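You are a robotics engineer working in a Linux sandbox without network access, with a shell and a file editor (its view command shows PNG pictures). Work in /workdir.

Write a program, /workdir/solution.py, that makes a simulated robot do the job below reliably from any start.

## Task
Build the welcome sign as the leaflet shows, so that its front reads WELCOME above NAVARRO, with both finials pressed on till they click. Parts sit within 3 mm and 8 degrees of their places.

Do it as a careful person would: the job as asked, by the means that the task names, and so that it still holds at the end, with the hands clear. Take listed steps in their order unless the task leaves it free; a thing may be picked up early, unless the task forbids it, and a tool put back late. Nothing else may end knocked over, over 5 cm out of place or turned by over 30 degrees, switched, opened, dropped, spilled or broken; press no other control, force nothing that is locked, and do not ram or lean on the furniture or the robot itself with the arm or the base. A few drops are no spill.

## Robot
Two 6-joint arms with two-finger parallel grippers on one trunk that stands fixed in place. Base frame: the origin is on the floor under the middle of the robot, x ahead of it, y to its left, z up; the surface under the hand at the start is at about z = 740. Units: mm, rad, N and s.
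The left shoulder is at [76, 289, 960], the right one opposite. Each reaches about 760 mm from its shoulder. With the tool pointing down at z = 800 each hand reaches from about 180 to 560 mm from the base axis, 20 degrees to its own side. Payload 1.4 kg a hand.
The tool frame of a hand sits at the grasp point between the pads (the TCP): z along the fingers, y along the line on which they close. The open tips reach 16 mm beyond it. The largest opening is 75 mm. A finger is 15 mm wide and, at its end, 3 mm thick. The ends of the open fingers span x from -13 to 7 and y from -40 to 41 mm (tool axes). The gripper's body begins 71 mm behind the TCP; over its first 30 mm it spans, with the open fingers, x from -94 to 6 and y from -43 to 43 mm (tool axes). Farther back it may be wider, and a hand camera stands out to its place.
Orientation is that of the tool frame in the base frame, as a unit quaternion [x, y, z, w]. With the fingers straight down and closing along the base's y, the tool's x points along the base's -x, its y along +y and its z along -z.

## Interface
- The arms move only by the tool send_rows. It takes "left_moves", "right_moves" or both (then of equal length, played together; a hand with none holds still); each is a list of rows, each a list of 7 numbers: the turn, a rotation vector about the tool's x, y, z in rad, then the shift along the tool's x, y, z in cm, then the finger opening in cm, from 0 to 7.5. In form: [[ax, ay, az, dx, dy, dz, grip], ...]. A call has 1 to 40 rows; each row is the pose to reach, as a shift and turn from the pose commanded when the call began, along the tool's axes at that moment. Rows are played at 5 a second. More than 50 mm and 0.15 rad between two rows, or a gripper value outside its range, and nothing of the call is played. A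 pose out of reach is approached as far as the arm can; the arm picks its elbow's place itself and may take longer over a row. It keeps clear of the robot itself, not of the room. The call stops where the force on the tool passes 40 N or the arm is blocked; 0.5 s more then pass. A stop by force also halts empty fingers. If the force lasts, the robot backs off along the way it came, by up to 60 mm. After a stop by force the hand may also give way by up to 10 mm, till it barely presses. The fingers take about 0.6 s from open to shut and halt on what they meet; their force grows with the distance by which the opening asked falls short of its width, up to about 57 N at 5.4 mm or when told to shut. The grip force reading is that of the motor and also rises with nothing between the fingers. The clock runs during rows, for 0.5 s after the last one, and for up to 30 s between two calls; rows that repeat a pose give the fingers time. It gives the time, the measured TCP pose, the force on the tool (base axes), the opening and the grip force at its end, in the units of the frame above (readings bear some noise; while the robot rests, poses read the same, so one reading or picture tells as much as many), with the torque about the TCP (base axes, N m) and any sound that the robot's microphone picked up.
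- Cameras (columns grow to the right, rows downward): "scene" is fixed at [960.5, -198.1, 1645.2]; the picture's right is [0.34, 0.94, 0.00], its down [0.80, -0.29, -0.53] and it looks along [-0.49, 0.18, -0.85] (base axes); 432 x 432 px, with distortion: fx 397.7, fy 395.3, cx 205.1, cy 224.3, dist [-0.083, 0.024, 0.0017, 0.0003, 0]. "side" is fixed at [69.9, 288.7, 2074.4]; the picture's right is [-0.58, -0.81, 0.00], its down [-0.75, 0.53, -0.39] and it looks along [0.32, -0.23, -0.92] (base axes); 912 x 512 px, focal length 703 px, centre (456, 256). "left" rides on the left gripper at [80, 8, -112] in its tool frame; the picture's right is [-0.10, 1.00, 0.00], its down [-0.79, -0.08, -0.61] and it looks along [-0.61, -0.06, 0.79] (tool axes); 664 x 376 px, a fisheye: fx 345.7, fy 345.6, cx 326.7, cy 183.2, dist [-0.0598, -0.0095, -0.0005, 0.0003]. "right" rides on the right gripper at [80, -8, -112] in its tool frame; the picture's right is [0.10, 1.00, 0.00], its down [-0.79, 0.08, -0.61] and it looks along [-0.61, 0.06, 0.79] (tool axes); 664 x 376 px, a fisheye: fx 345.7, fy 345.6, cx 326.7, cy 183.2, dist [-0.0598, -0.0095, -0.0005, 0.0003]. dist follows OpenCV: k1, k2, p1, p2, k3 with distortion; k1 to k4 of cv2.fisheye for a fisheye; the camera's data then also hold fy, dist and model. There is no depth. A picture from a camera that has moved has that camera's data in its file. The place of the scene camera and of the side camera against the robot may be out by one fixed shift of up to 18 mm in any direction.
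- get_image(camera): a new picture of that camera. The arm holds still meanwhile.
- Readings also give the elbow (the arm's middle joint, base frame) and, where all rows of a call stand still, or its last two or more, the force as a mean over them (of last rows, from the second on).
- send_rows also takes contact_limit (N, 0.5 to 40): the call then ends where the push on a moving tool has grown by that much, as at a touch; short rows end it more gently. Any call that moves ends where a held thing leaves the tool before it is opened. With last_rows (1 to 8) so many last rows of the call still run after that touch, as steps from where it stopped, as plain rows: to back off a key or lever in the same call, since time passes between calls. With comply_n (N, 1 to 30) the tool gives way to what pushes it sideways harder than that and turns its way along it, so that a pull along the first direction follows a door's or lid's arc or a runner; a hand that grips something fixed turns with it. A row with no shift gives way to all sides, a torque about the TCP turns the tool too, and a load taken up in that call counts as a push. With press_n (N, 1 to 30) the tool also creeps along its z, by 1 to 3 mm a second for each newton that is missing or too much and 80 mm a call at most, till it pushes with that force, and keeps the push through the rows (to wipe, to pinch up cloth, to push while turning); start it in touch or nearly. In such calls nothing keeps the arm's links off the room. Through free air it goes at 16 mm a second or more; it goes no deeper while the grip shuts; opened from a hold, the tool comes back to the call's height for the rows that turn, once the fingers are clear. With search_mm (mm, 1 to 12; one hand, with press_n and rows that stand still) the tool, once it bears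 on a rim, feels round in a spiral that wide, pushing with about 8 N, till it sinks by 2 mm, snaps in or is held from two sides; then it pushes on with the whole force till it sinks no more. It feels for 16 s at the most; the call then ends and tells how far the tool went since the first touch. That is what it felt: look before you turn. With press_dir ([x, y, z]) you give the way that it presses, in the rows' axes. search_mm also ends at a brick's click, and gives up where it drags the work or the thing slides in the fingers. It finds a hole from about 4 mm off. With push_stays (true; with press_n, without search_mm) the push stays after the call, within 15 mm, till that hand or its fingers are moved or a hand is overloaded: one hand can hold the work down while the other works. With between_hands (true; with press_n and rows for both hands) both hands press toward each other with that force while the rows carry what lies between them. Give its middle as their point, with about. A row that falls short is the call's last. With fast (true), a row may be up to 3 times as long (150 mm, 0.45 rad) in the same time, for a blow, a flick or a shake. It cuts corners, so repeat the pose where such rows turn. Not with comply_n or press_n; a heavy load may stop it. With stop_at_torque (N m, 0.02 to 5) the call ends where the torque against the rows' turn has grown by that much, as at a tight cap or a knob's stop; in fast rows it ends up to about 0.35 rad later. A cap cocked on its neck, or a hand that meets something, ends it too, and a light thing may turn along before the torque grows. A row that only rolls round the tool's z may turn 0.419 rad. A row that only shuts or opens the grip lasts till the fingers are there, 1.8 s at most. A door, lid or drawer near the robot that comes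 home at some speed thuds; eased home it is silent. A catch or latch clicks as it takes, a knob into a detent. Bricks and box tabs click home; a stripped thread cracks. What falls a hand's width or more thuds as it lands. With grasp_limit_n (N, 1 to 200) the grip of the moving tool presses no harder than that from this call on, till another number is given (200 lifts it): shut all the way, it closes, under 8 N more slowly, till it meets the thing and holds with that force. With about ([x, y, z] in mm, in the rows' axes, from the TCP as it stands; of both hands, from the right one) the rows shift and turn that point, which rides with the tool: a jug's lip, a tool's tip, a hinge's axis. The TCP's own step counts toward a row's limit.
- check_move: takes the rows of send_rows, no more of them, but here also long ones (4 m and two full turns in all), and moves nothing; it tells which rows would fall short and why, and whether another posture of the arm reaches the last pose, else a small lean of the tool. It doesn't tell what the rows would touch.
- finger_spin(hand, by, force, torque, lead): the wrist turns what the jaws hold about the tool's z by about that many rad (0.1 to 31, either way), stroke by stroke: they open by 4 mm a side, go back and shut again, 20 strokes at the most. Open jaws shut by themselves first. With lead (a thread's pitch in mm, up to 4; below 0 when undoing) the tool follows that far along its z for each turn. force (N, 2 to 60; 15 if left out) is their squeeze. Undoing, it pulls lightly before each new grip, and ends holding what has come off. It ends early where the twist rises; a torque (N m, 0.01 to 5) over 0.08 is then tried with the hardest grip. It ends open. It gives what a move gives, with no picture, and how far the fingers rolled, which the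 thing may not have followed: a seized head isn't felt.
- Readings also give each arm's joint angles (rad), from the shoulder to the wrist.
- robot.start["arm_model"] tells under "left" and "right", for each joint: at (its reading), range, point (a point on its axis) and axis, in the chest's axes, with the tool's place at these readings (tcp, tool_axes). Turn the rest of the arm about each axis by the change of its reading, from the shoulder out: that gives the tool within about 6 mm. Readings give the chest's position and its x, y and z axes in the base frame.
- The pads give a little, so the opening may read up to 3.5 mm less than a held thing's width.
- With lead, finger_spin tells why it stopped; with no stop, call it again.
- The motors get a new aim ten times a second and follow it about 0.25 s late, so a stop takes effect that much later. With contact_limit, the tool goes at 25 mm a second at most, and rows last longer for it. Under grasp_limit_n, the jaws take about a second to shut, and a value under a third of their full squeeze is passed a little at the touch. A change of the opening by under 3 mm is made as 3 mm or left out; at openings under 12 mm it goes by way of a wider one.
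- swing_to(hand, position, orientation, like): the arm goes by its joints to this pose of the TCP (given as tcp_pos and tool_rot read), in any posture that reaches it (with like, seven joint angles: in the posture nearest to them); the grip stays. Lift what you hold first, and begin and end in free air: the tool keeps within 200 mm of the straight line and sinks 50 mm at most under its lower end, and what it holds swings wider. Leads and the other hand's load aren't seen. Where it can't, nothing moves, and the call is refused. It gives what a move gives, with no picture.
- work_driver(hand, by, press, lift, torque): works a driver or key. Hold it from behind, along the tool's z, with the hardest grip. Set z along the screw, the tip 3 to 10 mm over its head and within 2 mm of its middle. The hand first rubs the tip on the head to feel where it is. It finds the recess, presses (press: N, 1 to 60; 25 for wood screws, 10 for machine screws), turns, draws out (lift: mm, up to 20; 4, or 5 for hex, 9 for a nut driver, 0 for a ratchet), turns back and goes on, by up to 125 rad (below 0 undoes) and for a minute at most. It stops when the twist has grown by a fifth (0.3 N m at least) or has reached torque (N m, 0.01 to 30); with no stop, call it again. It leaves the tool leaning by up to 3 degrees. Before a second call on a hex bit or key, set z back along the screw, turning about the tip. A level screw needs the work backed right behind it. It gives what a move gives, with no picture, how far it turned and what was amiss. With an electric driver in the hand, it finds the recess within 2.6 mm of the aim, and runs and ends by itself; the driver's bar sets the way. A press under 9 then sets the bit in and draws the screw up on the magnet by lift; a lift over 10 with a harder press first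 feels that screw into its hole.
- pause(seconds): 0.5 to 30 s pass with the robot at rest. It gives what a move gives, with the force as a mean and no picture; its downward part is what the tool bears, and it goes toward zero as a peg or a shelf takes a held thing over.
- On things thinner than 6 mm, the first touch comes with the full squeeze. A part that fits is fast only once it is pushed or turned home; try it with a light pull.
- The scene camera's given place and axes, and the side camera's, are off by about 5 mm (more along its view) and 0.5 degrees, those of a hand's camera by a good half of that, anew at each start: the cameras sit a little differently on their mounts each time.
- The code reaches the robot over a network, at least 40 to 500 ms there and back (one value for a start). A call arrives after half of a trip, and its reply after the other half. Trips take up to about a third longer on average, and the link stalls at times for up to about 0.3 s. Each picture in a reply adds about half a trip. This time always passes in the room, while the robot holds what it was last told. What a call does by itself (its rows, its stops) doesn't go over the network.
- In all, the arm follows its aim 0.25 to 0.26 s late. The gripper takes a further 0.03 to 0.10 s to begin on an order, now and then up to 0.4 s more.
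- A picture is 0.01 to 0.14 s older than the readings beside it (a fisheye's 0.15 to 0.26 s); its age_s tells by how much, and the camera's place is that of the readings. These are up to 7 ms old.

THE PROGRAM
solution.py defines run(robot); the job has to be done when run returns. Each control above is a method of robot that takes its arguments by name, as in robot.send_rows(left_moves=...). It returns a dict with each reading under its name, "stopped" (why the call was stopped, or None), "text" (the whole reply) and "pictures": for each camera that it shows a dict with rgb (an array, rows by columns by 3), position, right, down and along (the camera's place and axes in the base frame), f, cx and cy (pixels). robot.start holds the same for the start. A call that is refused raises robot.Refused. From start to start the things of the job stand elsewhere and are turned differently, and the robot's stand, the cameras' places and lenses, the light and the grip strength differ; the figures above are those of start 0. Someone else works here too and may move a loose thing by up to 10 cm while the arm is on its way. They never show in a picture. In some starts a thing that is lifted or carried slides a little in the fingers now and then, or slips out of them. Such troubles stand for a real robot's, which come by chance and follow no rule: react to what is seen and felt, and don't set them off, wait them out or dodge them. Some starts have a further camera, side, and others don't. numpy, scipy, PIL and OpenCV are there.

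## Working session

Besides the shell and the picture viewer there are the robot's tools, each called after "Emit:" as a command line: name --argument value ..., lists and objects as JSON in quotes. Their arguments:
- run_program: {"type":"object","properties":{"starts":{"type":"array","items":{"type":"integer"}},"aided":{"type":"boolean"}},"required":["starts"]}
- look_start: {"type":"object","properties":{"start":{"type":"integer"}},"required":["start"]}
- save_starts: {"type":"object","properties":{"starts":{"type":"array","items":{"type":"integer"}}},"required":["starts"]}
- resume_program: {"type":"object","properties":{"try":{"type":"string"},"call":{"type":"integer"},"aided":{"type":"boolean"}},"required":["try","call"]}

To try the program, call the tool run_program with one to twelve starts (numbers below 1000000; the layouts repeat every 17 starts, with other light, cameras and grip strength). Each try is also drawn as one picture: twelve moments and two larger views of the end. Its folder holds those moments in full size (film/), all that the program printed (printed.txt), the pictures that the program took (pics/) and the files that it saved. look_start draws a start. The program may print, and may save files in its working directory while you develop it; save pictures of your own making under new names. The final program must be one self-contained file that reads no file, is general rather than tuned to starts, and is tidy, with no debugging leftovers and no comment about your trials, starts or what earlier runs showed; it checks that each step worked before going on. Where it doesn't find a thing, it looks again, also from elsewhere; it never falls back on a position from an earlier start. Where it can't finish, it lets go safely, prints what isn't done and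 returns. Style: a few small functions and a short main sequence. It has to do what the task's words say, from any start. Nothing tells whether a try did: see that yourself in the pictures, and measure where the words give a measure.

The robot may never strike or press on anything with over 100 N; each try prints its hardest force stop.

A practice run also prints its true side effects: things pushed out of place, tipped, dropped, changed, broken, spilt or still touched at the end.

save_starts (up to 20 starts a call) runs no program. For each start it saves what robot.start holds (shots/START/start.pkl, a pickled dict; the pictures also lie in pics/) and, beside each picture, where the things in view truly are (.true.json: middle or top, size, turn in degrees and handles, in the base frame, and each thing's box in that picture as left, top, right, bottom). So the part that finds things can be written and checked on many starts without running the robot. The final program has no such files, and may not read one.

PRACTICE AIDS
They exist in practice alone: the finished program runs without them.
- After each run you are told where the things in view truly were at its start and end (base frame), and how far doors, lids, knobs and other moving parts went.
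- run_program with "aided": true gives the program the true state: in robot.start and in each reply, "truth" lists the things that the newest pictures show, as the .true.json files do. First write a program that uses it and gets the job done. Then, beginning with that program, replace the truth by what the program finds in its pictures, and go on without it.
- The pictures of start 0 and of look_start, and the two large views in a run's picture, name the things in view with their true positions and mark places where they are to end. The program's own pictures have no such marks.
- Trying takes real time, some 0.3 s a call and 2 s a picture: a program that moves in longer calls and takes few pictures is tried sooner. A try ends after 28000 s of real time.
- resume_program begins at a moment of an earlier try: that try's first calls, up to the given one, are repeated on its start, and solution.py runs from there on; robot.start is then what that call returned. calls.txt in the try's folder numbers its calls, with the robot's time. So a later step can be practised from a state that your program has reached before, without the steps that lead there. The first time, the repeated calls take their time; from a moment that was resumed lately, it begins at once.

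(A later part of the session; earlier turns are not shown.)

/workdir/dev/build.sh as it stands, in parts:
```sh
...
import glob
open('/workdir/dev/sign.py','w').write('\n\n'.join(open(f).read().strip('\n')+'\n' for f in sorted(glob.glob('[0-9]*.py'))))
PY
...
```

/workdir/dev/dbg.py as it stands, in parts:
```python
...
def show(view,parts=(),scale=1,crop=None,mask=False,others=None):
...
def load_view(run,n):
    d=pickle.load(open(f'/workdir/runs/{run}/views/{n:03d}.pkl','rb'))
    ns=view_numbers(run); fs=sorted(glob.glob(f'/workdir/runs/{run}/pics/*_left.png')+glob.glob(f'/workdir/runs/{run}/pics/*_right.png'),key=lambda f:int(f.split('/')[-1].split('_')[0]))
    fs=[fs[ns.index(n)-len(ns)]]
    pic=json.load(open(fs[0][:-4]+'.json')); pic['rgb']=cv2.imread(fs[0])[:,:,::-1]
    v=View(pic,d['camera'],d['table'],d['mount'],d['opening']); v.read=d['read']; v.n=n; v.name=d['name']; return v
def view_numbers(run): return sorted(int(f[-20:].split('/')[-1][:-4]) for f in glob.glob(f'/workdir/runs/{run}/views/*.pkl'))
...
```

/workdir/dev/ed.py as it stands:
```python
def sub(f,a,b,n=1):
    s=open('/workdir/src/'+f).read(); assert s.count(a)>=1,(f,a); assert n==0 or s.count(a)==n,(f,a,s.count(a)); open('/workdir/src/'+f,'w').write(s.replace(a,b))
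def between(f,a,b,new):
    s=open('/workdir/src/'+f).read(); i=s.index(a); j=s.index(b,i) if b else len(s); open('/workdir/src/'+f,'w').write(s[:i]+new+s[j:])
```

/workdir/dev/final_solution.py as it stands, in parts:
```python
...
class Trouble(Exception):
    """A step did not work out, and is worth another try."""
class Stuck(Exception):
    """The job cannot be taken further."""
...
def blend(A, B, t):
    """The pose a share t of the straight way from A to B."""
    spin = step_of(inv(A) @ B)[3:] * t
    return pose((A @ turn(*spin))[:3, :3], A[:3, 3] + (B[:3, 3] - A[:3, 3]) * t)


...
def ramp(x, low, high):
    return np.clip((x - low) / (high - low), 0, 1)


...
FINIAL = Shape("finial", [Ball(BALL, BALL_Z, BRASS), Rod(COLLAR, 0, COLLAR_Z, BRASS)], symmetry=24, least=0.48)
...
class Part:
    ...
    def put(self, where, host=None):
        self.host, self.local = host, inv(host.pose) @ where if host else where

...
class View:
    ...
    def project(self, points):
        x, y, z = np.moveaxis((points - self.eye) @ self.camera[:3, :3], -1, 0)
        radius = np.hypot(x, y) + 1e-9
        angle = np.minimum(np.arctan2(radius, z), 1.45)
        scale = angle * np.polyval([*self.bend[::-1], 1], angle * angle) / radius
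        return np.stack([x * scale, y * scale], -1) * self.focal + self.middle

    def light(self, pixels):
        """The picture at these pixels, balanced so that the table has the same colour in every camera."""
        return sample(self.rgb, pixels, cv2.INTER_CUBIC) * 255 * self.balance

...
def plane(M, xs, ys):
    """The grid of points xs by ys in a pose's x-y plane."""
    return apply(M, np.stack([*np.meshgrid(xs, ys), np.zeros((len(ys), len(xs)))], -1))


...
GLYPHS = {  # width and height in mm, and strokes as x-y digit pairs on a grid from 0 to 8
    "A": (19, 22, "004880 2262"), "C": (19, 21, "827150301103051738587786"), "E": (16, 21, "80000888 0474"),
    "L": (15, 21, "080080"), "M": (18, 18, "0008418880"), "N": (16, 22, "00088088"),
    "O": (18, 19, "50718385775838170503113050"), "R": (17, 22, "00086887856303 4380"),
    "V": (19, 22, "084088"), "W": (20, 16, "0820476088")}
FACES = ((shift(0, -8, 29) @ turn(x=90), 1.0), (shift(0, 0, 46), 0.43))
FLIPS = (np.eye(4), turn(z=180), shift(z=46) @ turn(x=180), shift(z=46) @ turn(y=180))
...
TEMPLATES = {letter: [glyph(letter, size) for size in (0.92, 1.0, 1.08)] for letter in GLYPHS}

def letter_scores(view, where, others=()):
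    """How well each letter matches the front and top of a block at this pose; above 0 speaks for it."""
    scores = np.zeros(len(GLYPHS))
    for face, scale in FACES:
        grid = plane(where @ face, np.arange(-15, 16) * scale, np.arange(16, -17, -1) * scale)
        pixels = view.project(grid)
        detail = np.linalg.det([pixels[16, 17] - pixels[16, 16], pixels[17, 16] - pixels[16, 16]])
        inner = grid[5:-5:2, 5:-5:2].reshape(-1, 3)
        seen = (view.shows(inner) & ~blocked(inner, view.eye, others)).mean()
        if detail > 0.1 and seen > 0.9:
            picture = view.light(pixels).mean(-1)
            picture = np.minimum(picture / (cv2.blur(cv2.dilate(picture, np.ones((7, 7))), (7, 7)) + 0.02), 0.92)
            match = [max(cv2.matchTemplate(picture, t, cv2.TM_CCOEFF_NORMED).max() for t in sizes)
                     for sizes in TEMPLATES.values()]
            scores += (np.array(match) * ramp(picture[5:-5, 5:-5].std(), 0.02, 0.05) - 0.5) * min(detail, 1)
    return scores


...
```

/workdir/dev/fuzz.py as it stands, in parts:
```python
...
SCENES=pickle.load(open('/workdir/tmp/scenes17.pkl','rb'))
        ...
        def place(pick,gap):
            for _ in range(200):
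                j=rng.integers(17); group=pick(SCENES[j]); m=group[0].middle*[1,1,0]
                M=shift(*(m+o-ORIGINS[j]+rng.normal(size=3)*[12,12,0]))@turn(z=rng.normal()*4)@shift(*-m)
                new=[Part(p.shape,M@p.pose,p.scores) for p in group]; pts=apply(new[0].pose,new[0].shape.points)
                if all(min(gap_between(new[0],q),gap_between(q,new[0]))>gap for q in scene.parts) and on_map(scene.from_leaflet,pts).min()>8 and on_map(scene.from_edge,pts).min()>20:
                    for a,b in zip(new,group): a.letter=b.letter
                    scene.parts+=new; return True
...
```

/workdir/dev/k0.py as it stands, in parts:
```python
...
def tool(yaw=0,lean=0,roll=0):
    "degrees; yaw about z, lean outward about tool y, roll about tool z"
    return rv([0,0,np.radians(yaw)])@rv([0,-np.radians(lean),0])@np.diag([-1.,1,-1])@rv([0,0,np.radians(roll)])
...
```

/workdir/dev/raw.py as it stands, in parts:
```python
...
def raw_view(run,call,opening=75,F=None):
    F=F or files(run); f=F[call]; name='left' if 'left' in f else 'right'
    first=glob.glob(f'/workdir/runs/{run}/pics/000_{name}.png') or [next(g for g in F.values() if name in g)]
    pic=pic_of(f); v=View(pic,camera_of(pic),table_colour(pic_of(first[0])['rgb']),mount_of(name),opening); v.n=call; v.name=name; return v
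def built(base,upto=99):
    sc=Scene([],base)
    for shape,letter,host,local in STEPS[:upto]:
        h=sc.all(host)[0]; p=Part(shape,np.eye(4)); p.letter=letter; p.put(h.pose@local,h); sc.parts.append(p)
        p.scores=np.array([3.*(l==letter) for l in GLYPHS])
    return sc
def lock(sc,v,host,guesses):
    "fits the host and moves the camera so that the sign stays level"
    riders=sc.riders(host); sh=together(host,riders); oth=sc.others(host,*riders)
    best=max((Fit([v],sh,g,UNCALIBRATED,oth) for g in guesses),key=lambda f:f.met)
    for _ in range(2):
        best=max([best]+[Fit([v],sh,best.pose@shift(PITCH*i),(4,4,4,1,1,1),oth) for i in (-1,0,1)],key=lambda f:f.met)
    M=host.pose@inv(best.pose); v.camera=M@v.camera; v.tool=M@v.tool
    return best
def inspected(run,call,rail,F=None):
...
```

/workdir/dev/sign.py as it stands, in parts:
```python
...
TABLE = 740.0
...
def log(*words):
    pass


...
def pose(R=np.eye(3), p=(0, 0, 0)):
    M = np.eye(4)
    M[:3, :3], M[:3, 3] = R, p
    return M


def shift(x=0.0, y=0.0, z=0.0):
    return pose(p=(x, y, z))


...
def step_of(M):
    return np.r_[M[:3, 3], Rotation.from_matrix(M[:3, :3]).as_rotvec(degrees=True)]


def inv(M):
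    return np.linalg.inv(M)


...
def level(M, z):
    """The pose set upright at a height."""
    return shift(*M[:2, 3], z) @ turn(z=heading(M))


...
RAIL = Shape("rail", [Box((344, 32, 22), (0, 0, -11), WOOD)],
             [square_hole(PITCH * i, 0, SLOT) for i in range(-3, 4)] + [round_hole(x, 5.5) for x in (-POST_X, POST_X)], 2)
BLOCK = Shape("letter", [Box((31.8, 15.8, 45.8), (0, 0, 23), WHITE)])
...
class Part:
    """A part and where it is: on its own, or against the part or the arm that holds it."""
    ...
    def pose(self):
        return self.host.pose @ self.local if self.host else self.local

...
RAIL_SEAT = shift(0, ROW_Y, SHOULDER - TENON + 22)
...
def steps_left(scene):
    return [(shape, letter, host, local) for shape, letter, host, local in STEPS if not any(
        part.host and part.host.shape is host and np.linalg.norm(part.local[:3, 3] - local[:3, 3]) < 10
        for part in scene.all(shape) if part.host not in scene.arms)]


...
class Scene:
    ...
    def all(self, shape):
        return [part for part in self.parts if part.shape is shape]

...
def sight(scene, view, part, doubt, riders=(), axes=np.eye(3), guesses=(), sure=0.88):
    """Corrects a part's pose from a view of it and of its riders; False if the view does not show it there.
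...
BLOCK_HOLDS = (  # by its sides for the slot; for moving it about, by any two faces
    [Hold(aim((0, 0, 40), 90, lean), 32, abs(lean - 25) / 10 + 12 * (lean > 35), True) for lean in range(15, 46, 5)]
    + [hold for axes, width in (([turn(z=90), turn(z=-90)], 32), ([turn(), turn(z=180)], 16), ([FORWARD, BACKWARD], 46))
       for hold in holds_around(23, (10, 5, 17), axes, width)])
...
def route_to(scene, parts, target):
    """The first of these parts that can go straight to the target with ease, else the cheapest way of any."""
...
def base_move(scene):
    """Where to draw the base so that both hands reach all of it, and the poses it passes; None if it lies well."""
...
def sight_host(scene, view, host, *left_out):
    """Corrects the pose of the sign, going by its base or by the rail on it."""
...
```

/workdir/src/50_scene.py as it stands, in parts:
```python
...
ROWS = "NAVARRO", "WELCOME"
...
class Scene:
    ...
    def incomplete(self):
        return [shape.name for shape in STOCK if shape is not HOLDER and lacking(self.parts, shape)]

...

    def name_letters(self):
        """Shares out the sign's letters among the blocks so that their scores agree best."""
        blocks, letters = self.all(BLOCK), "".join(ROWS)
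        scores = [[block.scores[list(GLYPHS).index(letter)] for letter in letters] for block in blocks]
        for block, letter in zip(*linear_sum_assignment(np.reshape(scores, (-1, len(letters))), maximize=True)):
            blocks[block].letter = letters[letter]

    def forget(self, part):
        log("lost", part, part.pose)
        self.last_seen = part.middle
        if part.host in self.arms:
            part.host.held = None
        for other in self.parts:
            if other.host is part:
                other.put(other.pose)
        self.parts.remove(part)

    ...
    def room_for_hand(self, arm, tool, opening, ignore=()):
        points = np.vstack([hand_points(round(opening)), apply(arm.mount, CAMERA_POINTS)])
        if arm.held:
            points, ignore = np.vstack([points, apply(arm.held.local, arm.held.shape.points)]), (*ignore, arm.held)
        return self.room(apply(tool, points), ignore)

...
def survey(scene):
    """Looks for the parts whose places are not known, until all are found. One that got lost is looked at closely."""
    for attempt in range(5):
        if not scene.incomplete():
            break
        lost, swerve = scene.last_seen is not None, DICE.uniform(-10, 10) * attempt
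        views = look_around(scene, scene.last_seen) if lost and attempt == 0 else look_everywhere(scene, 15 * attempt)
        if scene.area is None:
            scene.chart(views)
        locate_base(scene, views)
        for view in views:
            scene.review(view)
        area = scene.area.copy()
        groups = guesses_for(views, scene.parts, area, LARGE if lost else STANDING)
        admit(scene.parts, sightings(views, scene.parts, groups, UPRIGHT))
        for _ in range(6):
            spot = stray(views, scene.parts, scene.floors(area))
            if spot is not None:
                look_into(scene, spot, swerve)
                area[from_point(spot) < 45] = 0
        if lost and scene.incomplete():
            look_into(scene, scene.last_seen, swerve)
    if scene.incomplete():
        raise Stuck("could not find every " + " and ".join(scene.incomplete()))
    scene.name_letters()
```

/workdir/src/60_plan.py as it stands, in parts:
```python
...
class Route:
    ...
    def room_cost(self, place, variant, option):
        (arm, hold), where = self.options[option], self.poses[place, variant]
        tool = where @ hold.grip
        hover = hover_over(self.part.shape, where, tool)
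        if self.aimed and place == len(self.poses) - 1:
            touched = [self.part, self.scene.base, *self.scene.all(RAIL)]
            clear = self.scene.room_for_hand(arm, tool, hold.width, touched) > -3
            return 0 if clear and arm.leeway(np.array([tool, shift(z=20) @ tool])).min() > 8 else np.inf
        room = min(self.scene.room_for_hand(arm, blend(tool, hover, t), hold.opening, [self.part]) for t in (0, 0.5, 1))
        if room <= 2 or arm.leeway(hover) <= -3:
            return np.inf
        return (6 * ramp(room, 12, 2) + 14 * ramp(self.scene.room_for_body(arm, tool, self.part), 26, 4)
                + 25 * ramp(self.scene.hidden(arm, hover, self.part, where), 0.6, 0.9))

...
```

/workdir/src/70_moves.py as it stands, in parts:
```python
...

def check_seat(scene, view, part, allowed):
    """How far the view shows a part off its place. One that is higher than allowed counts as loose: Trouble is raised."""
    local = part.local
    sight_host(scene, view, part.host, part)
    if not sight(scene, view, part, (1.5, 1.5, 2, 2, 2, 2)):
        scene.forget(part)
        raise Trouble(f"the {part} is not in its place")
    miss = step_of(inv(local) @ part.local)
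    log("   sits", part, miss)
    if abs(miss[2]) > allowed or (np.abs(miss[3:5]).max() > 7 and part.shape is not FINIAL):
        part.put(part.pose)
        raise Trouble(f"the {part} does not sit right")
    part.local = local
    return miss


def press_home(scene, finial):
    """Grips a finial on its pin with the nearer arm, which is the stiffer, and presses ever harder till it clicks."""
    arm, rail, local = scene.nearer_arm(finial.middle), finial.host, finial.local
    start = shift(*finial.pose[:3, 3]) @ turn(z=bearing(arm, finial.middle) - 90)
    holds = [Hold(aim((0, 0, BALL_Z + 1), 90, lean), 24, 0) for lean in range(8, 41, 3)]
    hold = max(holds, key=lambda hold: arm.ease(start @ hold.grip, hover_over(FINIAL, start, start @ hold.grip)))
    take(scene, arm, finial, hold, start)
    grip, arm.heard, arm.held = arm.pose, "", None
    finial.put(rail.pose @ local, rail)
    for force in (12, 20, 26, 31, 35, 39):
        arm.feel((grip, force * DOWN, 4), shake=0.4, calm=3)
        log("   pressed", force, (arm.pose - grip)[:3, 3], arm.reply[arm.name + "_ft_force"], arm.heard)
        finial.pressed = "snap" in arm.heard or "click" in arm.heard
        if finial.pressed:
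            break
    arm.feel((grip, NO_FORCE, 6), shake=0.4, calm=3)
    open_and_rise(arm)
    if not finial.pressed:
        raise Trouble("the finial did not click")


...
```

```bash
cd /workdir; for x in 024_start5:539 030_start23:579 030_start26:539 030_start28:515; do r=${x%:*}; n=${x#*:}; echo == $r; sed -n "$((n-6)),$((n+8))p" runs/$r/log.txt | cut -c1-140; tail -1 runs/$r/log.txt; done
cd dev; cat > t94.py <<'E'
from raw import *
run='055_start142'; v=raw_view(run,597,36)
g=v.tool@shift(z=-0)@inv(BLOCK_HOLDS[2].grip); 
base=level(shift(z=-40)@g@inv(RAIL_SEAT@shift(z=-12)),TABLE+26)
sc=built(base); host=sc.all(RAIL)[0]
fit=lock(sc,v,host,[shift(a,b,c)@host.pose for a in(-15,0,15) for b in (-10,10) for c in (0,)]); print(fit.share)
shown=[]
for b in sc.all(BLOCK):
    if b.host is host:
        loc=b.local; sight_host(sc,v,host,b); ok=sight(sc,v,b,(1.5,1.5,2,2,2,2)); print(b,ok,step_of(inv(loc)@b.local)); shown.append(Part(BLOCK,b.pose)); b.local=loc
cv2.imwrite('/workdir/tmp/a.png',show(v,shown,2.5,(host.middle+[0,0,25],1400,420))[:,:,::-1])
E
python3 t94.py
```

```text
== 024_start5
[582 1284s]    sight letter E [ 0.55  0.05 -0.09 -0.46 -0.04  0.05] 0.85 0.88 48
[582 1284s]    miss [ 1.46 -0.93 -0.43 -0.74  0.29  0.51]
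[583 1292s]    seated? [ 1.17 -1.04 -1.51 -0.42 -0.33 -0.15]
[587 1298s]    sight rail [ 0.03  1.18 -2.63  0.53  0.31  0.85] 0.89 0.97 95
[587 1298s]    sight letter E [-0.91 -3.02  3.64 -0.23 -0.37 -0.87] 0.78 0.94 54
[587 1298s]    sits letter E [-0.91 -3.02  3.64 -0.23 -0.37 -0.87]
[587 1298s] TROUBLE the letter E does not sit right
[587 1298s] == advance 1
[587 1298s] take letter E right [475.7 -73.1 843. ]/-96.2/1.1 lean 14.65 final False
[589 1307s]    settled [ 0.12 -0.44  0.38] [ 0.06 -0.1  -0.02 -0.23 -0.22 -0.02]
[590 1307s]    sight letter E [1.49 1.11 1.3  0.01 0.05 0.95] 0.80 0.83 45
[591 1310s]    at grip [-0.04  1.14  1.54 -0.19  0.28 -0.14]
[592 1312s]    gripped 15.20 [ 0.63  0.7   1.49 -0.12  0.19 -0.14]
[594 1313s]    sight letter E [-1.53  0.1   0.55  0.4   1.37 -0.11] 0.72 0.81 37
[594 1313s]    to [ 561.7 -156.7  739.9]/-102.5/0.0
The sign is built.
== 030_start23
[660 1477s]    sight rail [ 0.39  2.2  -1.23  0.14 -0.56 -0.64] 0.84 126
[660 1477s]    miss [ 0.16 -1.31 -0.38 -0.11  0.39  0.66]
[661 1485s]    seated? [ 0.25 -0.84 -0.13 -0.26 -0.03 -0.15]
[665 1490s]    sight rail [ 0.3   1.7  -4.98  0.81 -0.34  0.89] 0.83 107
[665 1490s]    sight letter E [-2.47 -5.16  6.35 -0.22  0.34 -0.3 ] 0.91 56
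[665 1490s]    sits letter E [-2.47 -5.16  6.35 -0.22  0.34 -0.3 ]
[665 1490s] TROUBLE the letter E does not sit right
[668 1498s] == advance 1
[668 1498s] take letter E right [501.2 -26.  844. ]/-88.9/0.6 lean 30.00 final False
[671 1511s]    settled [ 0.26  0.74 -0.63] [-0.07 -0.19 -0.18  0.18  0.02 -0.02]
[672 1511s]    sight letter E [ 2.32  0.7  -0.57  0.1  -0.04 -0.75] 0.72 46
[673 1514s]    at grip [ 0.45  0.59  0.3   0.08  0.1  -0.04]
[674 1516s]    gripped 15.00 [ 0.18  0.59  1.03 -0.    0.02 -0.02]
[676 1518s]    sight letter E [ 1.84  0.09  7.99  0.32 -5.29 -0.04] 0.75 36
[676 1518s]    to [370.1 -49.1 739.9]/-173.7/0.0
The sign is built.
== 030_start26
[522 1170s]    sight letter E [ 0.3   0.08 -0.29  2.18 -0.01 -0.87] 0.85 55
[522 1170s]    sits letter E [ 0.3   0.08 -0.29  2.18 -0.01 -0.87]
[522 1170s]    reads letter E E 0.49
[522 1170s]    sight rail [-0.21  1.93  0.89 -1.28 -0.13 -0.  ] 0.90 126
[522 1170s]    sight letter L [-1.09 -0.02 -3.16 -2.82  0.78  3.33] 0.80 45
[522 1170s]    sits letter L [-1.09 -0.02 -3.16 -2.82  0.78  3.33]
[522 1170s] TROUBLE the letter L does not sit right
[524 1174s] == advance 1
[524 1174s] == advance 0
[526 1177s]    sight base [ 1.84 -1.52  1.67  0.14 -0.14  0.04] 0.88 200
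[526 1177s]    sight letter A [-0.13  0.83  0.    1.61  0.3  -0.4 ] 0.98 52
[526 1177s]    sits letter A [-0.13  0.83  0.    1.61  0.3  -0.4 ]
[526 1177s]    reads letter A A 0.54
[526 1177s]    sight base [ 0.1  -0.01  1.68  0.14 -0.1   0.04] 0.88 200
[526 1177s]    sight letter A [-0.46  0.38  0.05  1.48  0.34 -0.27] 0.92 63
The sign is built.
== 030_start28
[547 1212s]    sight rail [-0.2  -0.34 -2.68  1.61 -0.21 -0.09] 0.84 134
[547 1212s]    miss [-0.45  0.72 -0.12 -1.34  0.23 -0.39]
[548 1220s]    seated? [ 0.84  0.02 -2.59 -0.16 -0.31  0.03]
[552 1226s]    sight rail [ 1.71  1.45 -8.55  1.17 -0.45  0.23] 0.84 122
[552 1226s]    sight letter E [-1.68 -2.56  5.83  1.24 -0.42  0.29] 0.88 56
[552 1226s]    sits letter E [-1.68 -2.56  5.83  1.24 -0.42  0.29]
[552 1226s] TROUBLE the letter E does not sit right
[554 1228s] == advance 1
[554 1228s] == advance 0
[556 1232s]    sight base [ 0.44 -0.38  1.02  0.16  0.01 -0.35] 0.92 202
[556 1232s]    sight letter A [-0.67 -0.63  0.85  1.09  0.29 -0.2 ] 0.98 53
[556 1232s]    sits letter A [-0.67 -0.63  0.85  1.09  0.29 -0.2 ]
[556 1232s]    reads letter A A 0.56
[556 1232s]    sight base [-0.03 -0.01  1.03  0.16 -0.   -0.02] 0.93 202
[556 1232s]    sight letter V [-0.16  0.17  0.69  0.98 -0.33 -0.42] 0.88 64
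The sign is built.
0.7409024745269287
letter W True [-0.31 -0.17  0.26  0.16  0.26  0.56]
letter E True [-0.27  0.36 -0.28  0.42  0.35  0.26]
letter L True [-0.43  0.55 -0.22  0.27 -0.2  -2.06]
letter C True [ 0.36 -0.75 11.64 -2.77  0.77 -1.1 ]
letter O True [ 0.48  0.36 -0.2  -0.26  0.09  0.27]
letter M True [-0.07  0.39  0.01  0.21 -0.3  -0.19]
letter E True [ 0.23 -0.31  0.14  0.43 -0.34 -0.93]
```

View /workdir/tmp/a.png

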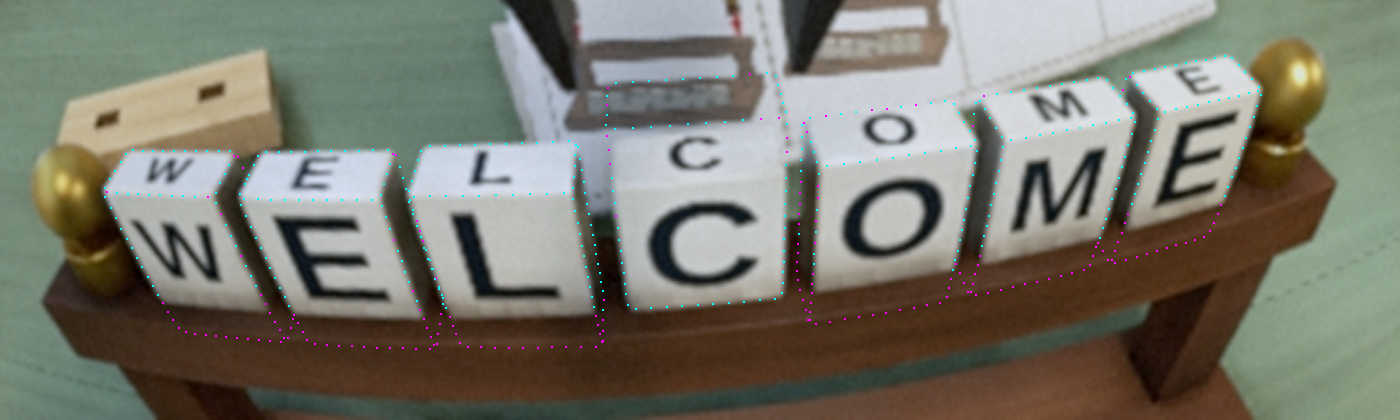

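```bash
cd /workdir/dev; cp -r ../src ../tmp/src_051; grep -n "def check_seat" -A16 ../src/70_moves.py; grep -n "def run" -A16 ../src/80_main.py; cat > /tmp/e.py <<'E'
import sys; sys.path.insert(0,'/workdir/dev')
from ed import *
sub('33_read.py','shift(0, -8, 29) @','shift(0, -8, 29.6) @')
sub('33_read.py','''def letter_scores(view''','''def ink(view, pixels):
    """The picture at a grid of pixels, with light and shade evened out."""
    picture = view.light(pixels).mean(-1)
    return np.minimum(picture / (cv2.blur(cv2.dilate(picture, np.ones((7, 7))), (7, 7)) + 0.02), 0.92)


def matches(picture, letter):
    """How well the letter matches at each row of the picture."""
    return np.max([cv2.matchTemplate(picture, size, cv2.TM_CCOEFF_NORMED) for size in TEMPLATES[letter]], axis=(0, 2))


def letter_scores(view''')
between('33_read.py','''            picture = view.light(pixels).mean(-1)
            picture = np.minimum''',None,'''            picture = ink(view, pixels)
            match = np.array([matches(picture, letter).max() for letter in GLYPHS])
            scores += (match * ramp(picture[5:-5, 5:-5].std(), 0.02, 0.05) - 0.5) * min(detail, 1)
    return scores


def letter_rise(view, block):
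    """How far the letter on a block's front is seen above its expected place; None if it is not seen near there."""
    grid = plane(block.pose @ FACES[0][0], np.arange(-17, 18), np.arange(30, -21, -1))
    match = matches(ink(view, view.project(grid)), block.letter)
    row = match[1:-1].argmax() + 1
    above, best, below = match[row - 1:row + 2]
    if best > max(above, below, 0.72):
        return 16 - row - 0.5 * (above - below) / (above - 2 * best + below)
''')
between('70_moves.py','def check_seat','def press_home','''def check_seat(scene, view, part, allowed):
    """How far the view shows a part off its place. One that is higher than allowed counts as loose: Trouble is raised.

    A block's height is told by its letter, since its white outline may not show against the leaflet.
    """
    local = part.local
    sight_host(scene, view, part.host, part)
    rise = letter_rise(view, part) if part.shape is BLOCK else None
    if not sight(scene, view, part, (1.5, 1.5, 2, 2, 2, 2)) and rise is None:
        scene.forget(part)
        raise Trouble(f"the {part} is not in its place")
    miss = step_of(inv(local) @ part.local)
    log("   sits", part, miss, rise)
    if rise is not None:
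        miss[2] = rise
    if abs(miss[2]) > allowed or (np.abs(miss[3:5]).max() > 7 and rise is None and part.shape is not FINIAL):
        part.put(part.pose)
        raise Trouble(f"the {part} does not sit right")
    part.local = local
    return miss


''')
sub('60_plan.py','''        room = min(self.scene.room_for_hand(arm, blend(tool, hover, t), hold.opening, [self.part]) for t in (0, 0.5, 1))
''','''        way = [(tool, hold.width)] + [(blend(tool, hover, t), hold.opening) for t in (0, 0.5, 1)]
        room = min(self.scene.room_for_hand(arm, stop, opening, [self.part]) for stop, opening in way)
''')
between('50_scene.py','    def name_letters','    def forget','''    def name_letters(self):
        """Shares out the sign's letters among the blocks so that their scores agree best.

        A block in the sign whose letter is now read elsewhere may have left its slot, and is forgotten.
        """
        blocks, letters = self.all(BLOCK), "".join(ROWS)
        scores = [[block.scores[list(GLYPHS).index(letter)] for letter in letters] for block in blocks]
        for i, j in zip(*linear_sum_assignment(np.reshape(scores, (-1, len(letters))), maximize=True)):
            if blocks[i].host and blocks[i].letter != letters[j]:
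                self.forget(blocks[i])
            blocks[i].letter = letters[j]

''')
sub('50_scene.py','''    for attempt in range(5):
        if not scene.incomplete():
            break
''','''    for attempt in itertools.count():
        scene.name_letters()
        if not scene.incomplete():
            return
        if attempt == 5:
            raise Stuck("could not find every " + " and ".join(scene.incomplete()))
''')
between('50_scene.py','''    if scene.incomplete():
        raise Stuck("could not find every " + " and ".join(scene.incomplete()))
    scene.name_letters()''',None,'')
E
python3 /tmp/e.py; ./build.sh; diff ../tmp/final_051.py final_solution.py
```

```text
243:def check_seat(scene, view, part, allowed):
244-    """How far the view shows a part off its place. One that is higher than allowed counts as loose: Trouble is raised."""
245-    local = part.local
246-    sight_host(scene, view, part.host, part)
247-    if not sight(scene, view, part, (1.5, 1.5, 2, 2, 2, 2)):
248-        scene.forget(part)
249-        raise Trouble(f"the {part} is not in its place")
250-    miss = step_of(inv(local) @ part.local)
251-    log("   sits", part, miss)
252-    if abs(miss[2]) > allowed or (np.abs(miss[3:5]).max() > 7 and part.shape is not FINIAL):
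253-        part.put(part.pose)
254-        raise Trouble(f"the {part} does not sit right")
255-    part.local = local
256-    return miss
257-
258-
259-def press_home(scene, finial):
143:def run(robot):
144-    arms = [Arm(robot, "left", 1), Arm(robot, "right", -1)]
145-    try:
146-        scene = Scene(arms, calibrate(arms))
147-    except Stuck as reason:
148-        return print(f"The sign is not begun: {reason}.")
149-    try:
150-        assemble(scene)
151-        print("The sign is built.")
152-    except Stuck as reason:
153-        left = [f"{shape.name} {letter}".strip() for shape, letter, _, _ in steps_left(scene)]
154-        print(f"The sign is not done: {reason}. Still to be put in: {', '.join(left) or 'nothing'}.")
155-    finally:
156-        clear_away(scene)
615c615
< FACES = ((shift(0, -8, 29) @ turn(x=90), 1.0), (shift(0, 0, 46), 0.43))
---
> FACES = ((shift(0, -8, 29.6) @ turn(x=90), 1.0), (shift(0, 0, 46), 0.43))
631a632,642
> def ink(view, pixels):
>     """The picture at a grid of pixels, with light and shade evened out."""
>     picture = view.light(pixels).mean(-1)
>     return np.minimum(picture / (cv2.blur(cv2.dilate(picture, np.ones((7, 7))), (7, 7)) + 0.02), 0.92)
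> 
> 
> def matches(picture, letter):
>     """How well the letter matches at each row of the picture."""
>     return np.max([cv2.matchTemplate(picture, size, cv2.TM_CCOEFF_NORMED) for size in TEMPLATES[letter]], axis=(0, 2))
> 
> 
642,646c653,655
<             picture = view.light(pixels).mean(-1)
<             picture = np.minimum(picture / (cv2.blur(cv2.dilate(picture, np.ones((7, 7))), (7, 7)) + 0.02), 0.92)
<             match = [max(cv2.matchTemplate(picture, t, cv2.TM_CCOEFF_NORMED).max() for t in sizes)
<                      for sizes in TEMPLATES.values()]
<             scores += (np.array(match) * ramp(picture[5:-5, 5:-5].std(), 0.02, 0.05) - 0.5) * min(detail, 1)
---
>             picture = ink(view, pixels)
>             match = np.array([matches(picture, letter).max() for letter in GLYPHS])
>             scores += (match * ramp(picture[5:-5, 5:-5].std(), 0.02, 0.05) - 0.5) * min(detail, 1)
649a659,668
> def letter_rise(view, block):
>     """How far the letter on a block's front is seen above its expected place; None if it is not seen near there."""
>     grid = plane(block.pose @ FACES[0][0], np.arange(-17, 18), np.arange(30, -21, -1))
>     match = matches(ink(view, view.project(grid)), block.letter)
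>     row = match[1:-1].argmax() + 1
>     above, best, below = match[row - 1:row + 2]
>     if best > max(above, below, 0.72):
>         return 16 - row - 0.5 * (above - below) / (above - 2 * best + below)
> 
> 
1231c1250,1253
<         """Shares out the sign's letters among the blocks so that their scores agree best."""
---
>         """Shares out the sign's letters among the blocks so that their scores agree best.
> 
>         A block in the sign whose letter is now read elsewhere may have left its slot, and is forgotten.
>         """
1234,1235c1256,1259
<         for block, letter in zip(*linear_sum_assignment(np.reshape(scores, (-1, len(letters))), maximize=True)):
<             blocks[block].letter = letters[letter]
---
>         for i, j in zip(*linear_sum_assignment(np.reshape(scores, (-1, len(letters))), maximize=True)):
>             if blocks[i].host and blocks[i].letter != letters[j]:
>                 self.forget(blocks[i])
>             blocks[i].letter = letters[j]
1397c1421,1422
<     for attempt in range(5):
---
>     for attempt in itertools.count():
>         scene.name_letters()
1399c1424,1426
<             break
---
>             return
>         if attempt == 5:
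>             raise Stuck("could not find every " + " and ".join(scene.incomplete()))
1417,1419d1443
<     if scene.incomplete():
<         raise Stuck("could not find every " + " and ".join(scene.incomplete()))
<     scene.name_letters()
1562c1586,1587
<         room = min(self.scene.room_for_hand(arm, blend(tool, hover, t), hold.opening, [self.part]) for t in (0, 0.5, 1))
---
>         way = [(tool, hold.width)] + [(blend(tool, hover, t), hold.opening) for t in (0, 0.5, 1)]
>         room = min(self.scene.room_for_hand(arm, stop, opening, [self.part]) for stop, opening in way)
1899c1924,1927
<     """How far the view shows a part off its place. One that is higher than allowed counts as loose: Trouble is raised."""
---
>     """How far the view shows a part off its place. One that is higher than allowed counts as loose: Trouble is raised.
> 
>     A block's height is told by its letter, since its white outline may not show against the leaflet.
>     """
1902c1930,1931
<     if not sight(scene, view, part, (1.5, 1.5, 2, 2, 2, 2)):
---
>     rise = letter_rise(view, part) if part.shape is BLOCK else None
>     if not sight(scene, view, part, (1.5, 1.5, 2, 2, 2, 2)) and rise is None:
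1906c1935,1937
<     if abs(miss[2]) > allowed or (np.abs(miss[3:5]).max() > 7 and part.shape is not FINIAL):
---
>     if rise is not None:
>         miss[2] = rise
>     if abs(miss[2]) > allowed or (np.abs(miss[3:5]).max() > 7 and rise is None and part.shape is not FINIAL):
```

```bash
cd /workdir/dev; cat > t95.py <<'E'
"letter_rise in the views taken just after letting go: the block itself, raised by pretence, and the empty slots"
from raw import *
from multiprocessing import Pool
def one(run):
    cs=sorted(glob.glob(f'/workdir/runs/{run}/s0*.pkl')); out=[]; prev=None; ns=view_numbers(run)
    for c in cs:
        n,sc=pickle.load(open(c,'rb')); left=steps_left(sc)
        if prev is not None and len(left)==len(prev)-1 and prev[0][0] is BLOCK:
            _,letter,kind,local=prev[0]; host=sc.all(kind)[0]
            b=[p for p in sc.all(BLOCK) if p.host is host and np.linalg.norm(p.local[:3,3]-local[:3,3])<5]
            if b:
                b=b[0]; k=max(m for m in ns if m<=n); v=load_view(run,k); r=letter_rise(v,b); fake=[]
                for dz in (3.3,7,12):
                    g=Part(BLOCK,b.pose@shift(z=-dz)); g.letter=letter; x=letter_rise(v,g); fake.append(np.nan if x is None or r is None else x-dz-r)
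                empty=[]
                for sh,l,kd,loc in left:
                    if sh is BLOCK and kd is kind:
                        g=Part(BLOCK,host.pose@loc); g.letter=l; empty.append(letter_rise(v,g) is not None)
                out.append((run,k,letter,kind.name,np.nan if r is None else r,fake,empty))
        prev=left
    return out
runs=[d.split('/')[-1] for p in ('037','039','040','044','045','053') for d in sorted(glob.glob(f'/workdir/runs/{p}_*'))]
with Pool(2) as p: R=[x for r in p.map(one,runs,1) for x in r]
print(len(R)); r=np.array([x[4] for x in R]); print('nan',np.isnan(r).sum(),np.nanpercentile(r,[0,1,5,50,95,99,100]))
print([x[:5] for x in R if not abs(x[4])<1.5])
f=np.array([x[5] for x in R]); print(np.isnan(f).sum(0),np.nanmax(np.abs(f),0)); e=[y for x in R for y in x[6]]; print('empty',len(e),sum(e))
E
time python3 t95.py
cat > t96.py <<'E'
from raw import *
for call in (551,560):
    sc,v,host,fit=inspected('055_start142',call,True)
    print(call,[(b.letter,check_seat(sc,v,b,3)[2].round(1)) for b in sc.all(BLOCK) if b.host is host])
exec(open('t94.py').read().split('shown=[]')[0])
print(597,[(b.letter,check_seat(sc,v,b,5)[2].round(1)) for b in sc.all(BLOCK) if b.host is host])
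E
python3 t96.py | sed 's/np.float64//g'
```

```text
595
nan 2 [-1.46 -1.01 -0.8  -0.26  0.6   0.89  1.03]
[('044_start72', 224, 'R', 'base', nan), ('045_start94', 503, 'M', 'rail', nan)]
[2 2 2] [0.37 0.   0.01]
empty 1785 0
551 [('W', (0.0)), ('E', (-0.2)), ('L', (-0.2)), ('C', (-0.4)), ('O', (-0.2)), ('M', (0.5)), ('E', (-0.1))]
560 [('W', (0.1)), ('E', (-0.2)), ('L', (-0.2)), ('C', (-0.4)), ('O', (-0.2)), ('M', (0.5)), ('E', (-0.0))]
0.7409024745269287
597 [('W', (0.2)), ('E', (-0.3)), ('L', (-0.3)), ('C', (-0.5)), ('O', (0.4)), ('M', (0.5)), ('E', (-0.4))]
real	0m18.647s
user	0m14.751s
sys	0m2.500s
```

```bash
cd /workdir/dev; cat real17.py | head -60; cat fuzz.py | head -90; grep -n "\[22[0-9] " ../runs/044_start72/log.txt | cut -c1-150 | head; grep -n "\[50[0-9] " ../runs/045_start94/log.txt | cut -c1-150 | head
```

```text
"the planner on the 17 real layouts with the mock robot"
import fuzz
from fuzz import *
import io,contextlib
def layout(seed):
    scene=copy.deepcopy(SCENES[seed%17]); scene.tried=[]; scene.finished=False
    for p in scene.parts: p.pressed=False
    for a in scene.arms: a.ahead=aim((420,300*a.side,965),0,15); a.goal=a.pose=a.rest; a.read=a.command=forward(a.side,a.joints(a.rest)); a.droop=np.zeros(6); a.heard=''; a.grip=a.opening=OPEN
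    return scene
fuzz.layout=layout
for seed in range(int(sys.argv[1]),int(sys.argv[2])):
    buf=io.StringIO()
    with contextlib.redirect_stdout(buf): simulate(seed,float(sys.argv[3]),True)
    L=buf.getvalue().splitlines()
    print(L[-1]); print('\n'.join(sorted({l for l in L if 'behind' in l})),flush=True)
"python3 fuzz.py first count [trouble rate]: the real planner and moves on a mock robot with perfect sight, in made-up layouts"
from harness import *
import sys,collections
SCENES=pickle.load(open('/workdir/tmp/scenes17.pkl','rb'))
def origin(s):
    edge=np.mean([MAP_X[np.argmax(s.from_edge[np.searchsorted(MAP_Y,y)]>0)] for y in (-250,250)])
    return np.array([edge,np.mean([p.middle[1] for p in s.all(BLOCK)]),0])
ORIGINS=[origin(s) for s in SCENES]
def slid(chart,d): return cv2.warpAffine(np.float32(chart),np.float32([[1,0,d[0]/CELL],[0,1,d[1]/CELL]]),chart.shape[::-1],borderMode=cv2.BORDER_REPLICATE)
def layout(seed):
    rng=np.random.default_rng(seed); o=np.array([rng.uniform(140,310),rng.uniform(-75,100),0])
    while True:
        k=rng.integers(17); arms=copy.deepcopy(SCENES[rng.integers(17)].arms)
        scene=Scene(arms,np.eye(4)); scene.parts=[]
        scene.from_leaflet=slid(SCENES[k].from_leaflet,o-ORIGINS[k])
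        X,Y=np.meshgrid(MAP_X,MAP_Y); scene.from_edge=depth_in((X>o[0])&(X<o[0]+740)&(np.abs(Y-o[1])<640)); scene.area=np.float32(scene.from_edge>14)
        def place(pick,gap):
            for _ in range(200):
                j=rng.integers(17); group=pick(SCENES[j]); m=group[0].middle*[1,1,0]
                M=shift(*(m+o-ORIGINS[j]+rng.normal(size=3)*[12,12,0]))@turn(z=rng.normal()*4)@shift(*-m)
                new=[Part(p.shape,M@p.pose,p.scores) for p in group]; pts=apply(new[0].pose,new[0].shape.points)
                if all(min(gap_between(new[0],q),gap_between(q,new[0]))>gap for q in scene.parts) and on_map(scene.from_leaflet,pts).min()>8 and on_map(scene.from_edge,pts).min()>20:
                    for a,b in zip(new,group): a.letter=b.letter
                    scene.parts+=new; return True
        ok=place(lambda s:[s.base],12) and place(lambda s:s.all(RAIL),15) and place(lambda s:s.all(HOLDER)+s.all(POST),15)
        ok=ok and all(place(lambda s:[s.all(FINIAL)[rng.integers(2)]],18) for _ in range(2))
        ok=ok and all(place(lambda s:[rng.choice([p for p in s.all(BLOCK) if p.letter==L])],14) for L in ''.join(ROWS))
        if ok: break
    scene.base=scene.parts[0]
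    for a in arms: a.ahead=aim((420,300*a.side,965),0,15); a.goal=a.pose=a.rest; a.read=a.command=forward(a.side,a.joints(a.rest)); a.droop=np.zeros(6); a.heard=''; a.grip=a.opening=OPEN
    return scene
def simulate(seed,rate,verbose=False):
    scene=layout(seed); rng=np.random.default_rng(seed+10**6); notes=[]; lost=[]; count=collections.Counter()
    sign.DICE=np.random.default_rng(seed)
    def say(*w):
        if verbose: print(*map(fmt,w))
        if w[0]=='TROUBLE' and 'mock' not in str(w[1]): notes.append(str(w[1]))
        if w[0]=='take': count['takes']+=1
    sign.log=say
    def play(arm,angles):
        if arm.too_near(angles):
            arm.goal=arm.pose; raise Trouble(f'the {arm.name} hand would come too near the robot')
        who=[f.name for f in traceback.extract_stack()[-4:-1]]
        if 'travel' in who and 'swing' in who:
            opening=arm.opening if arm.held else max(arm.opening,arm.grip)
            room=[scene.room_for_hand(arm,arm.tool_at(q),opening) for q in angles]
            if min(room)<min(room[0]-2,room[-1]-2,3): notes.append(f'tight travel {min(room):.0f} ({arm.held})')
        arm.read=arm.command=forward(arm.side,angles[-1]); arm.pose=arm.corrected(arm.read,arm.error)
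        if arm.grip>0: arm.opening=arm.grip
    def feel(arm,*steps,**kw):
        angles=[];start=arm.goal
        for goal,force,n in steps:
            angles+=[arm.joints(blend(start,goal,t)) for t in (0.5,1)]; start=goal
            if np.linalg.norm(force)>10: arm.heard='snap'
        arm.goal=start; arm.play(angles)
    def set_grip(arm,opening):
        arm.grip=opening; arm.opening=opening or scene.tried[-1][1].width-1
    Arm.play,Arm.feel,Arm.set_grip,Arm.look,Arm.anchor=play,feel,set_grip,lambda a:None,lambda a:None
    def maybe(p,text):
        if rng.random()<p: raise Trouble('mock '+text)
    def shove(part):
        for _ in range(50):
            a=rng.uniform(0,2*np.pi); m=part.middle*[1,1,0]
            new=Part(part.shape,shift(*m+rng.uniform(50,100)*np.array([np.cos(a),np.sin(a),0]))@turn(z=rng.uniform(-20,20))@shift(*-m)@part.pose); pts=apply(new.pose,new.shape.points)
            if all(min(gap_between(new,q),gap_between(q,new))>10 for q in scene.others(part)) and on_map(scene.from_leaflet,pts).min()>8 and on_map(scene.from_edge,pts).min()>20 and min(np.hypot(new.middle[0]-60,abs(new.middle[1])-300),999)<max(np.hypot(m[0]-60,abs(m[1])-300),640):
                return part.put(new.pose)
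    def find_again(scene,view,part):
        if part.shape in (BLOCK,RAIL,FINIAL) and not part.host and rng.random()<rate/2:
            shove(part); raise Trouble('mock moved')
    def forget(scene,part):
        if part.host in scene.arms: part.host.held=None
        notes.append(f'forgot {part}')
    Scene.forget=forget
    sign.find_again=find_again; sign.check_hold=lambda s,a,v:maybe(rate/3,'slid')
    sign.sight=sign.sight_held=sign.reads_right=lambda *a,**k:True
    sign.sight_host=sign.locate_base=sign.survey=lambda *a,**k:None
    t=time.time(); result='built'
    try: sign.assemble(scene); sign.park(scene)
    except Stuck as e: result=f'STUCK {e}'
    except Exception as e: result='CRASH '+traceback.format_exc()[-600:]
    print(seed,result,f'takes {count["takes"]} base {scene.base.middle[:2].round()} {heading(scene.base.pose):.0f} {time.time()-t:.0f}s',dict(collections.Counter(notes)),flush=True)
    return scene
if __name__=='__main__':
    for seed in range(int(sys.argv[1]),int(sys.argv[1])+int(sys.argv[2])): simulate(seed,float(sys.argv[3]) if len(sys.argv)>3 else 0.06)
192:[224 492s]    seen finial [ 454.5 -417.1  739.9]/-170.1/0.2 0.77
193:[224 492s]    seen finial [ 453.2 -419.9  736.2]/-170.8/6.1 0.51
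194:[224 492s] found finial [ 454.5 -417.1  739.9]/-170.1/0.2 0.77
195:[224 492s] == advance 13
196:[224 492s] take letter O right [ 558.2 -254.6  739.8]/-86.2/0.2 lean 25.19 final True
197:[226 500s]    settled [-0.08 -0.45 -0.07] [-0.   -0.11 -0.05 -0.03  0.11  0.06]
198:[227 500s]    sight letter O [ 0.34  1.3  -3.96  1.36 -0.38 -1.09] 1.00 70
199:[228 504s]    at grip [ 1.45 -0.69  0.81 -0.18  0.16  0.18]
200:[229 505s]    gripped 31.00 [ 1.45 -0.61  0.81 -0.1   0.16  0.04]
469:[503 1242s]    sight rail [ 4.22  4.51  5.02  0.46 -0.37 -0.61] 0.68 654
470:[503 1242s]    sight letter M [ 0.75  0.12 -0.14 -0.04 -0.15 -0.53] 0.78 32
471:[503 1242s]    sits letter M [ 0.75  0.12 -0.14 -0.04 -0.15 -0.53]
472:[503 1242s] == advance 1
473:[503 1242s] take letter E right [ 546.2 -199.3  739.9]/-116.3/0.0 lean 52.47 final False
474:[506 1259s]    settled [-1.48  0.98 -0.85] [ 0.01  0.12 -0.39  0.19 -0.14  0.11]
475:[507 1259s]    sight letter E [-4.99  1.56 -2.85  0.28  1.01  4.06] 0.98 65
476:[508 1263s]    at grip [ 1.32  0.87  1.01 -0.13 -0.09 -0.01]
477:[509 1265s]    gripped 15.20 [ 0.61  0.86  0.48 -0.06 -0.07  0.13]
```

```bash
cd /workdir/dev; cat > t97.py <<'E'
from raw import *
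run='045_start94'; c=[c for c in sorted(glob.glob(f'/workdir/runs/{run}/s0*.pkl')) if '0503' in c][0]
n,sc=pickle.load(open(c,'rb')); v=load_view(run,503); rail=sc.all(RAIL)[0]
b=[p for p in sc.all(BLOCK) if p.letter=='M'][0]
grid=plane(b.pose@FACES[0][0],np.arange(-17,18),np.arange(30,-21,-1)); print(matches(ink(v,v.project(grid)),'M'))
cv2.imwrite('/workdir/tmp/a.png',show(v,[p for p in sc.parts if p.host],2)[:,:,::-1])
E
python3 t97.py
cat > t98.py <<'E'
"routes that take a seated block out of a full row"
from fuzz import *
for k in range(0,17,3):
    scene=copy.deepcopy(SCENES[k]); scene.tried=[]
    passed=base_move(scene); base=passed[-1].pose if passed else scene.base.pose
    from raw import built
    b=built(base); scene.parts=b.parts; scene.base=b.base; out=[]
    for blk in scene.all(BLOCK)[::2]:
        host,local=blk.host,blk.local; blk.put(shift(z=7)@blk.pose)
        r=route_to(scene,[blk],host.pose@local); out.append(f'{blk.letter}:{r.total:.0f}'); blk.put(host.pose@local,host)
    print(k,base[:2,3].round(),out,flush=True)
E
time python3 t98.py
```

```text
[0.16 0.13 0.13 0.13 0.14 0.14 0.15 0.15 0.15 0.15 0.15 0.25 0.36 0.48 0.57 0.65 0.7  0.72 0.69 0.61 0.5  0.33 0.16]
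0 [440.   0.] ['N:42', 'V:41', 'R:40', 'O:41', 'E:35', 'C:35', 'M:34']
3 [440. -20.] ['N:40', 'V:40', 'R:41', 'O:41', 'E:35', 'C:35', 'M:34']
6 [440.  80.] ['N:41', 'V:41', 'R:41', 'O:41', 'E:34', 'C:35', 'M:36']
9 [460.   0.] ['N:41', 'V:42', 'R:41', 'O:41', 'E:36', 'C:37', 'M:35']
12 [440. -20.] ['N:41', 'V:41', 'R:40', 'O:42', 'E:36', 'C:36', 'M:34']
15 [440. -20.] ['N:42', 'V:41', 'R:41', 'O:42', 'E:36', 'C:36', 'M:34']
real	2m22.731s
user	2m15.788s
sys	0m6.964s
```

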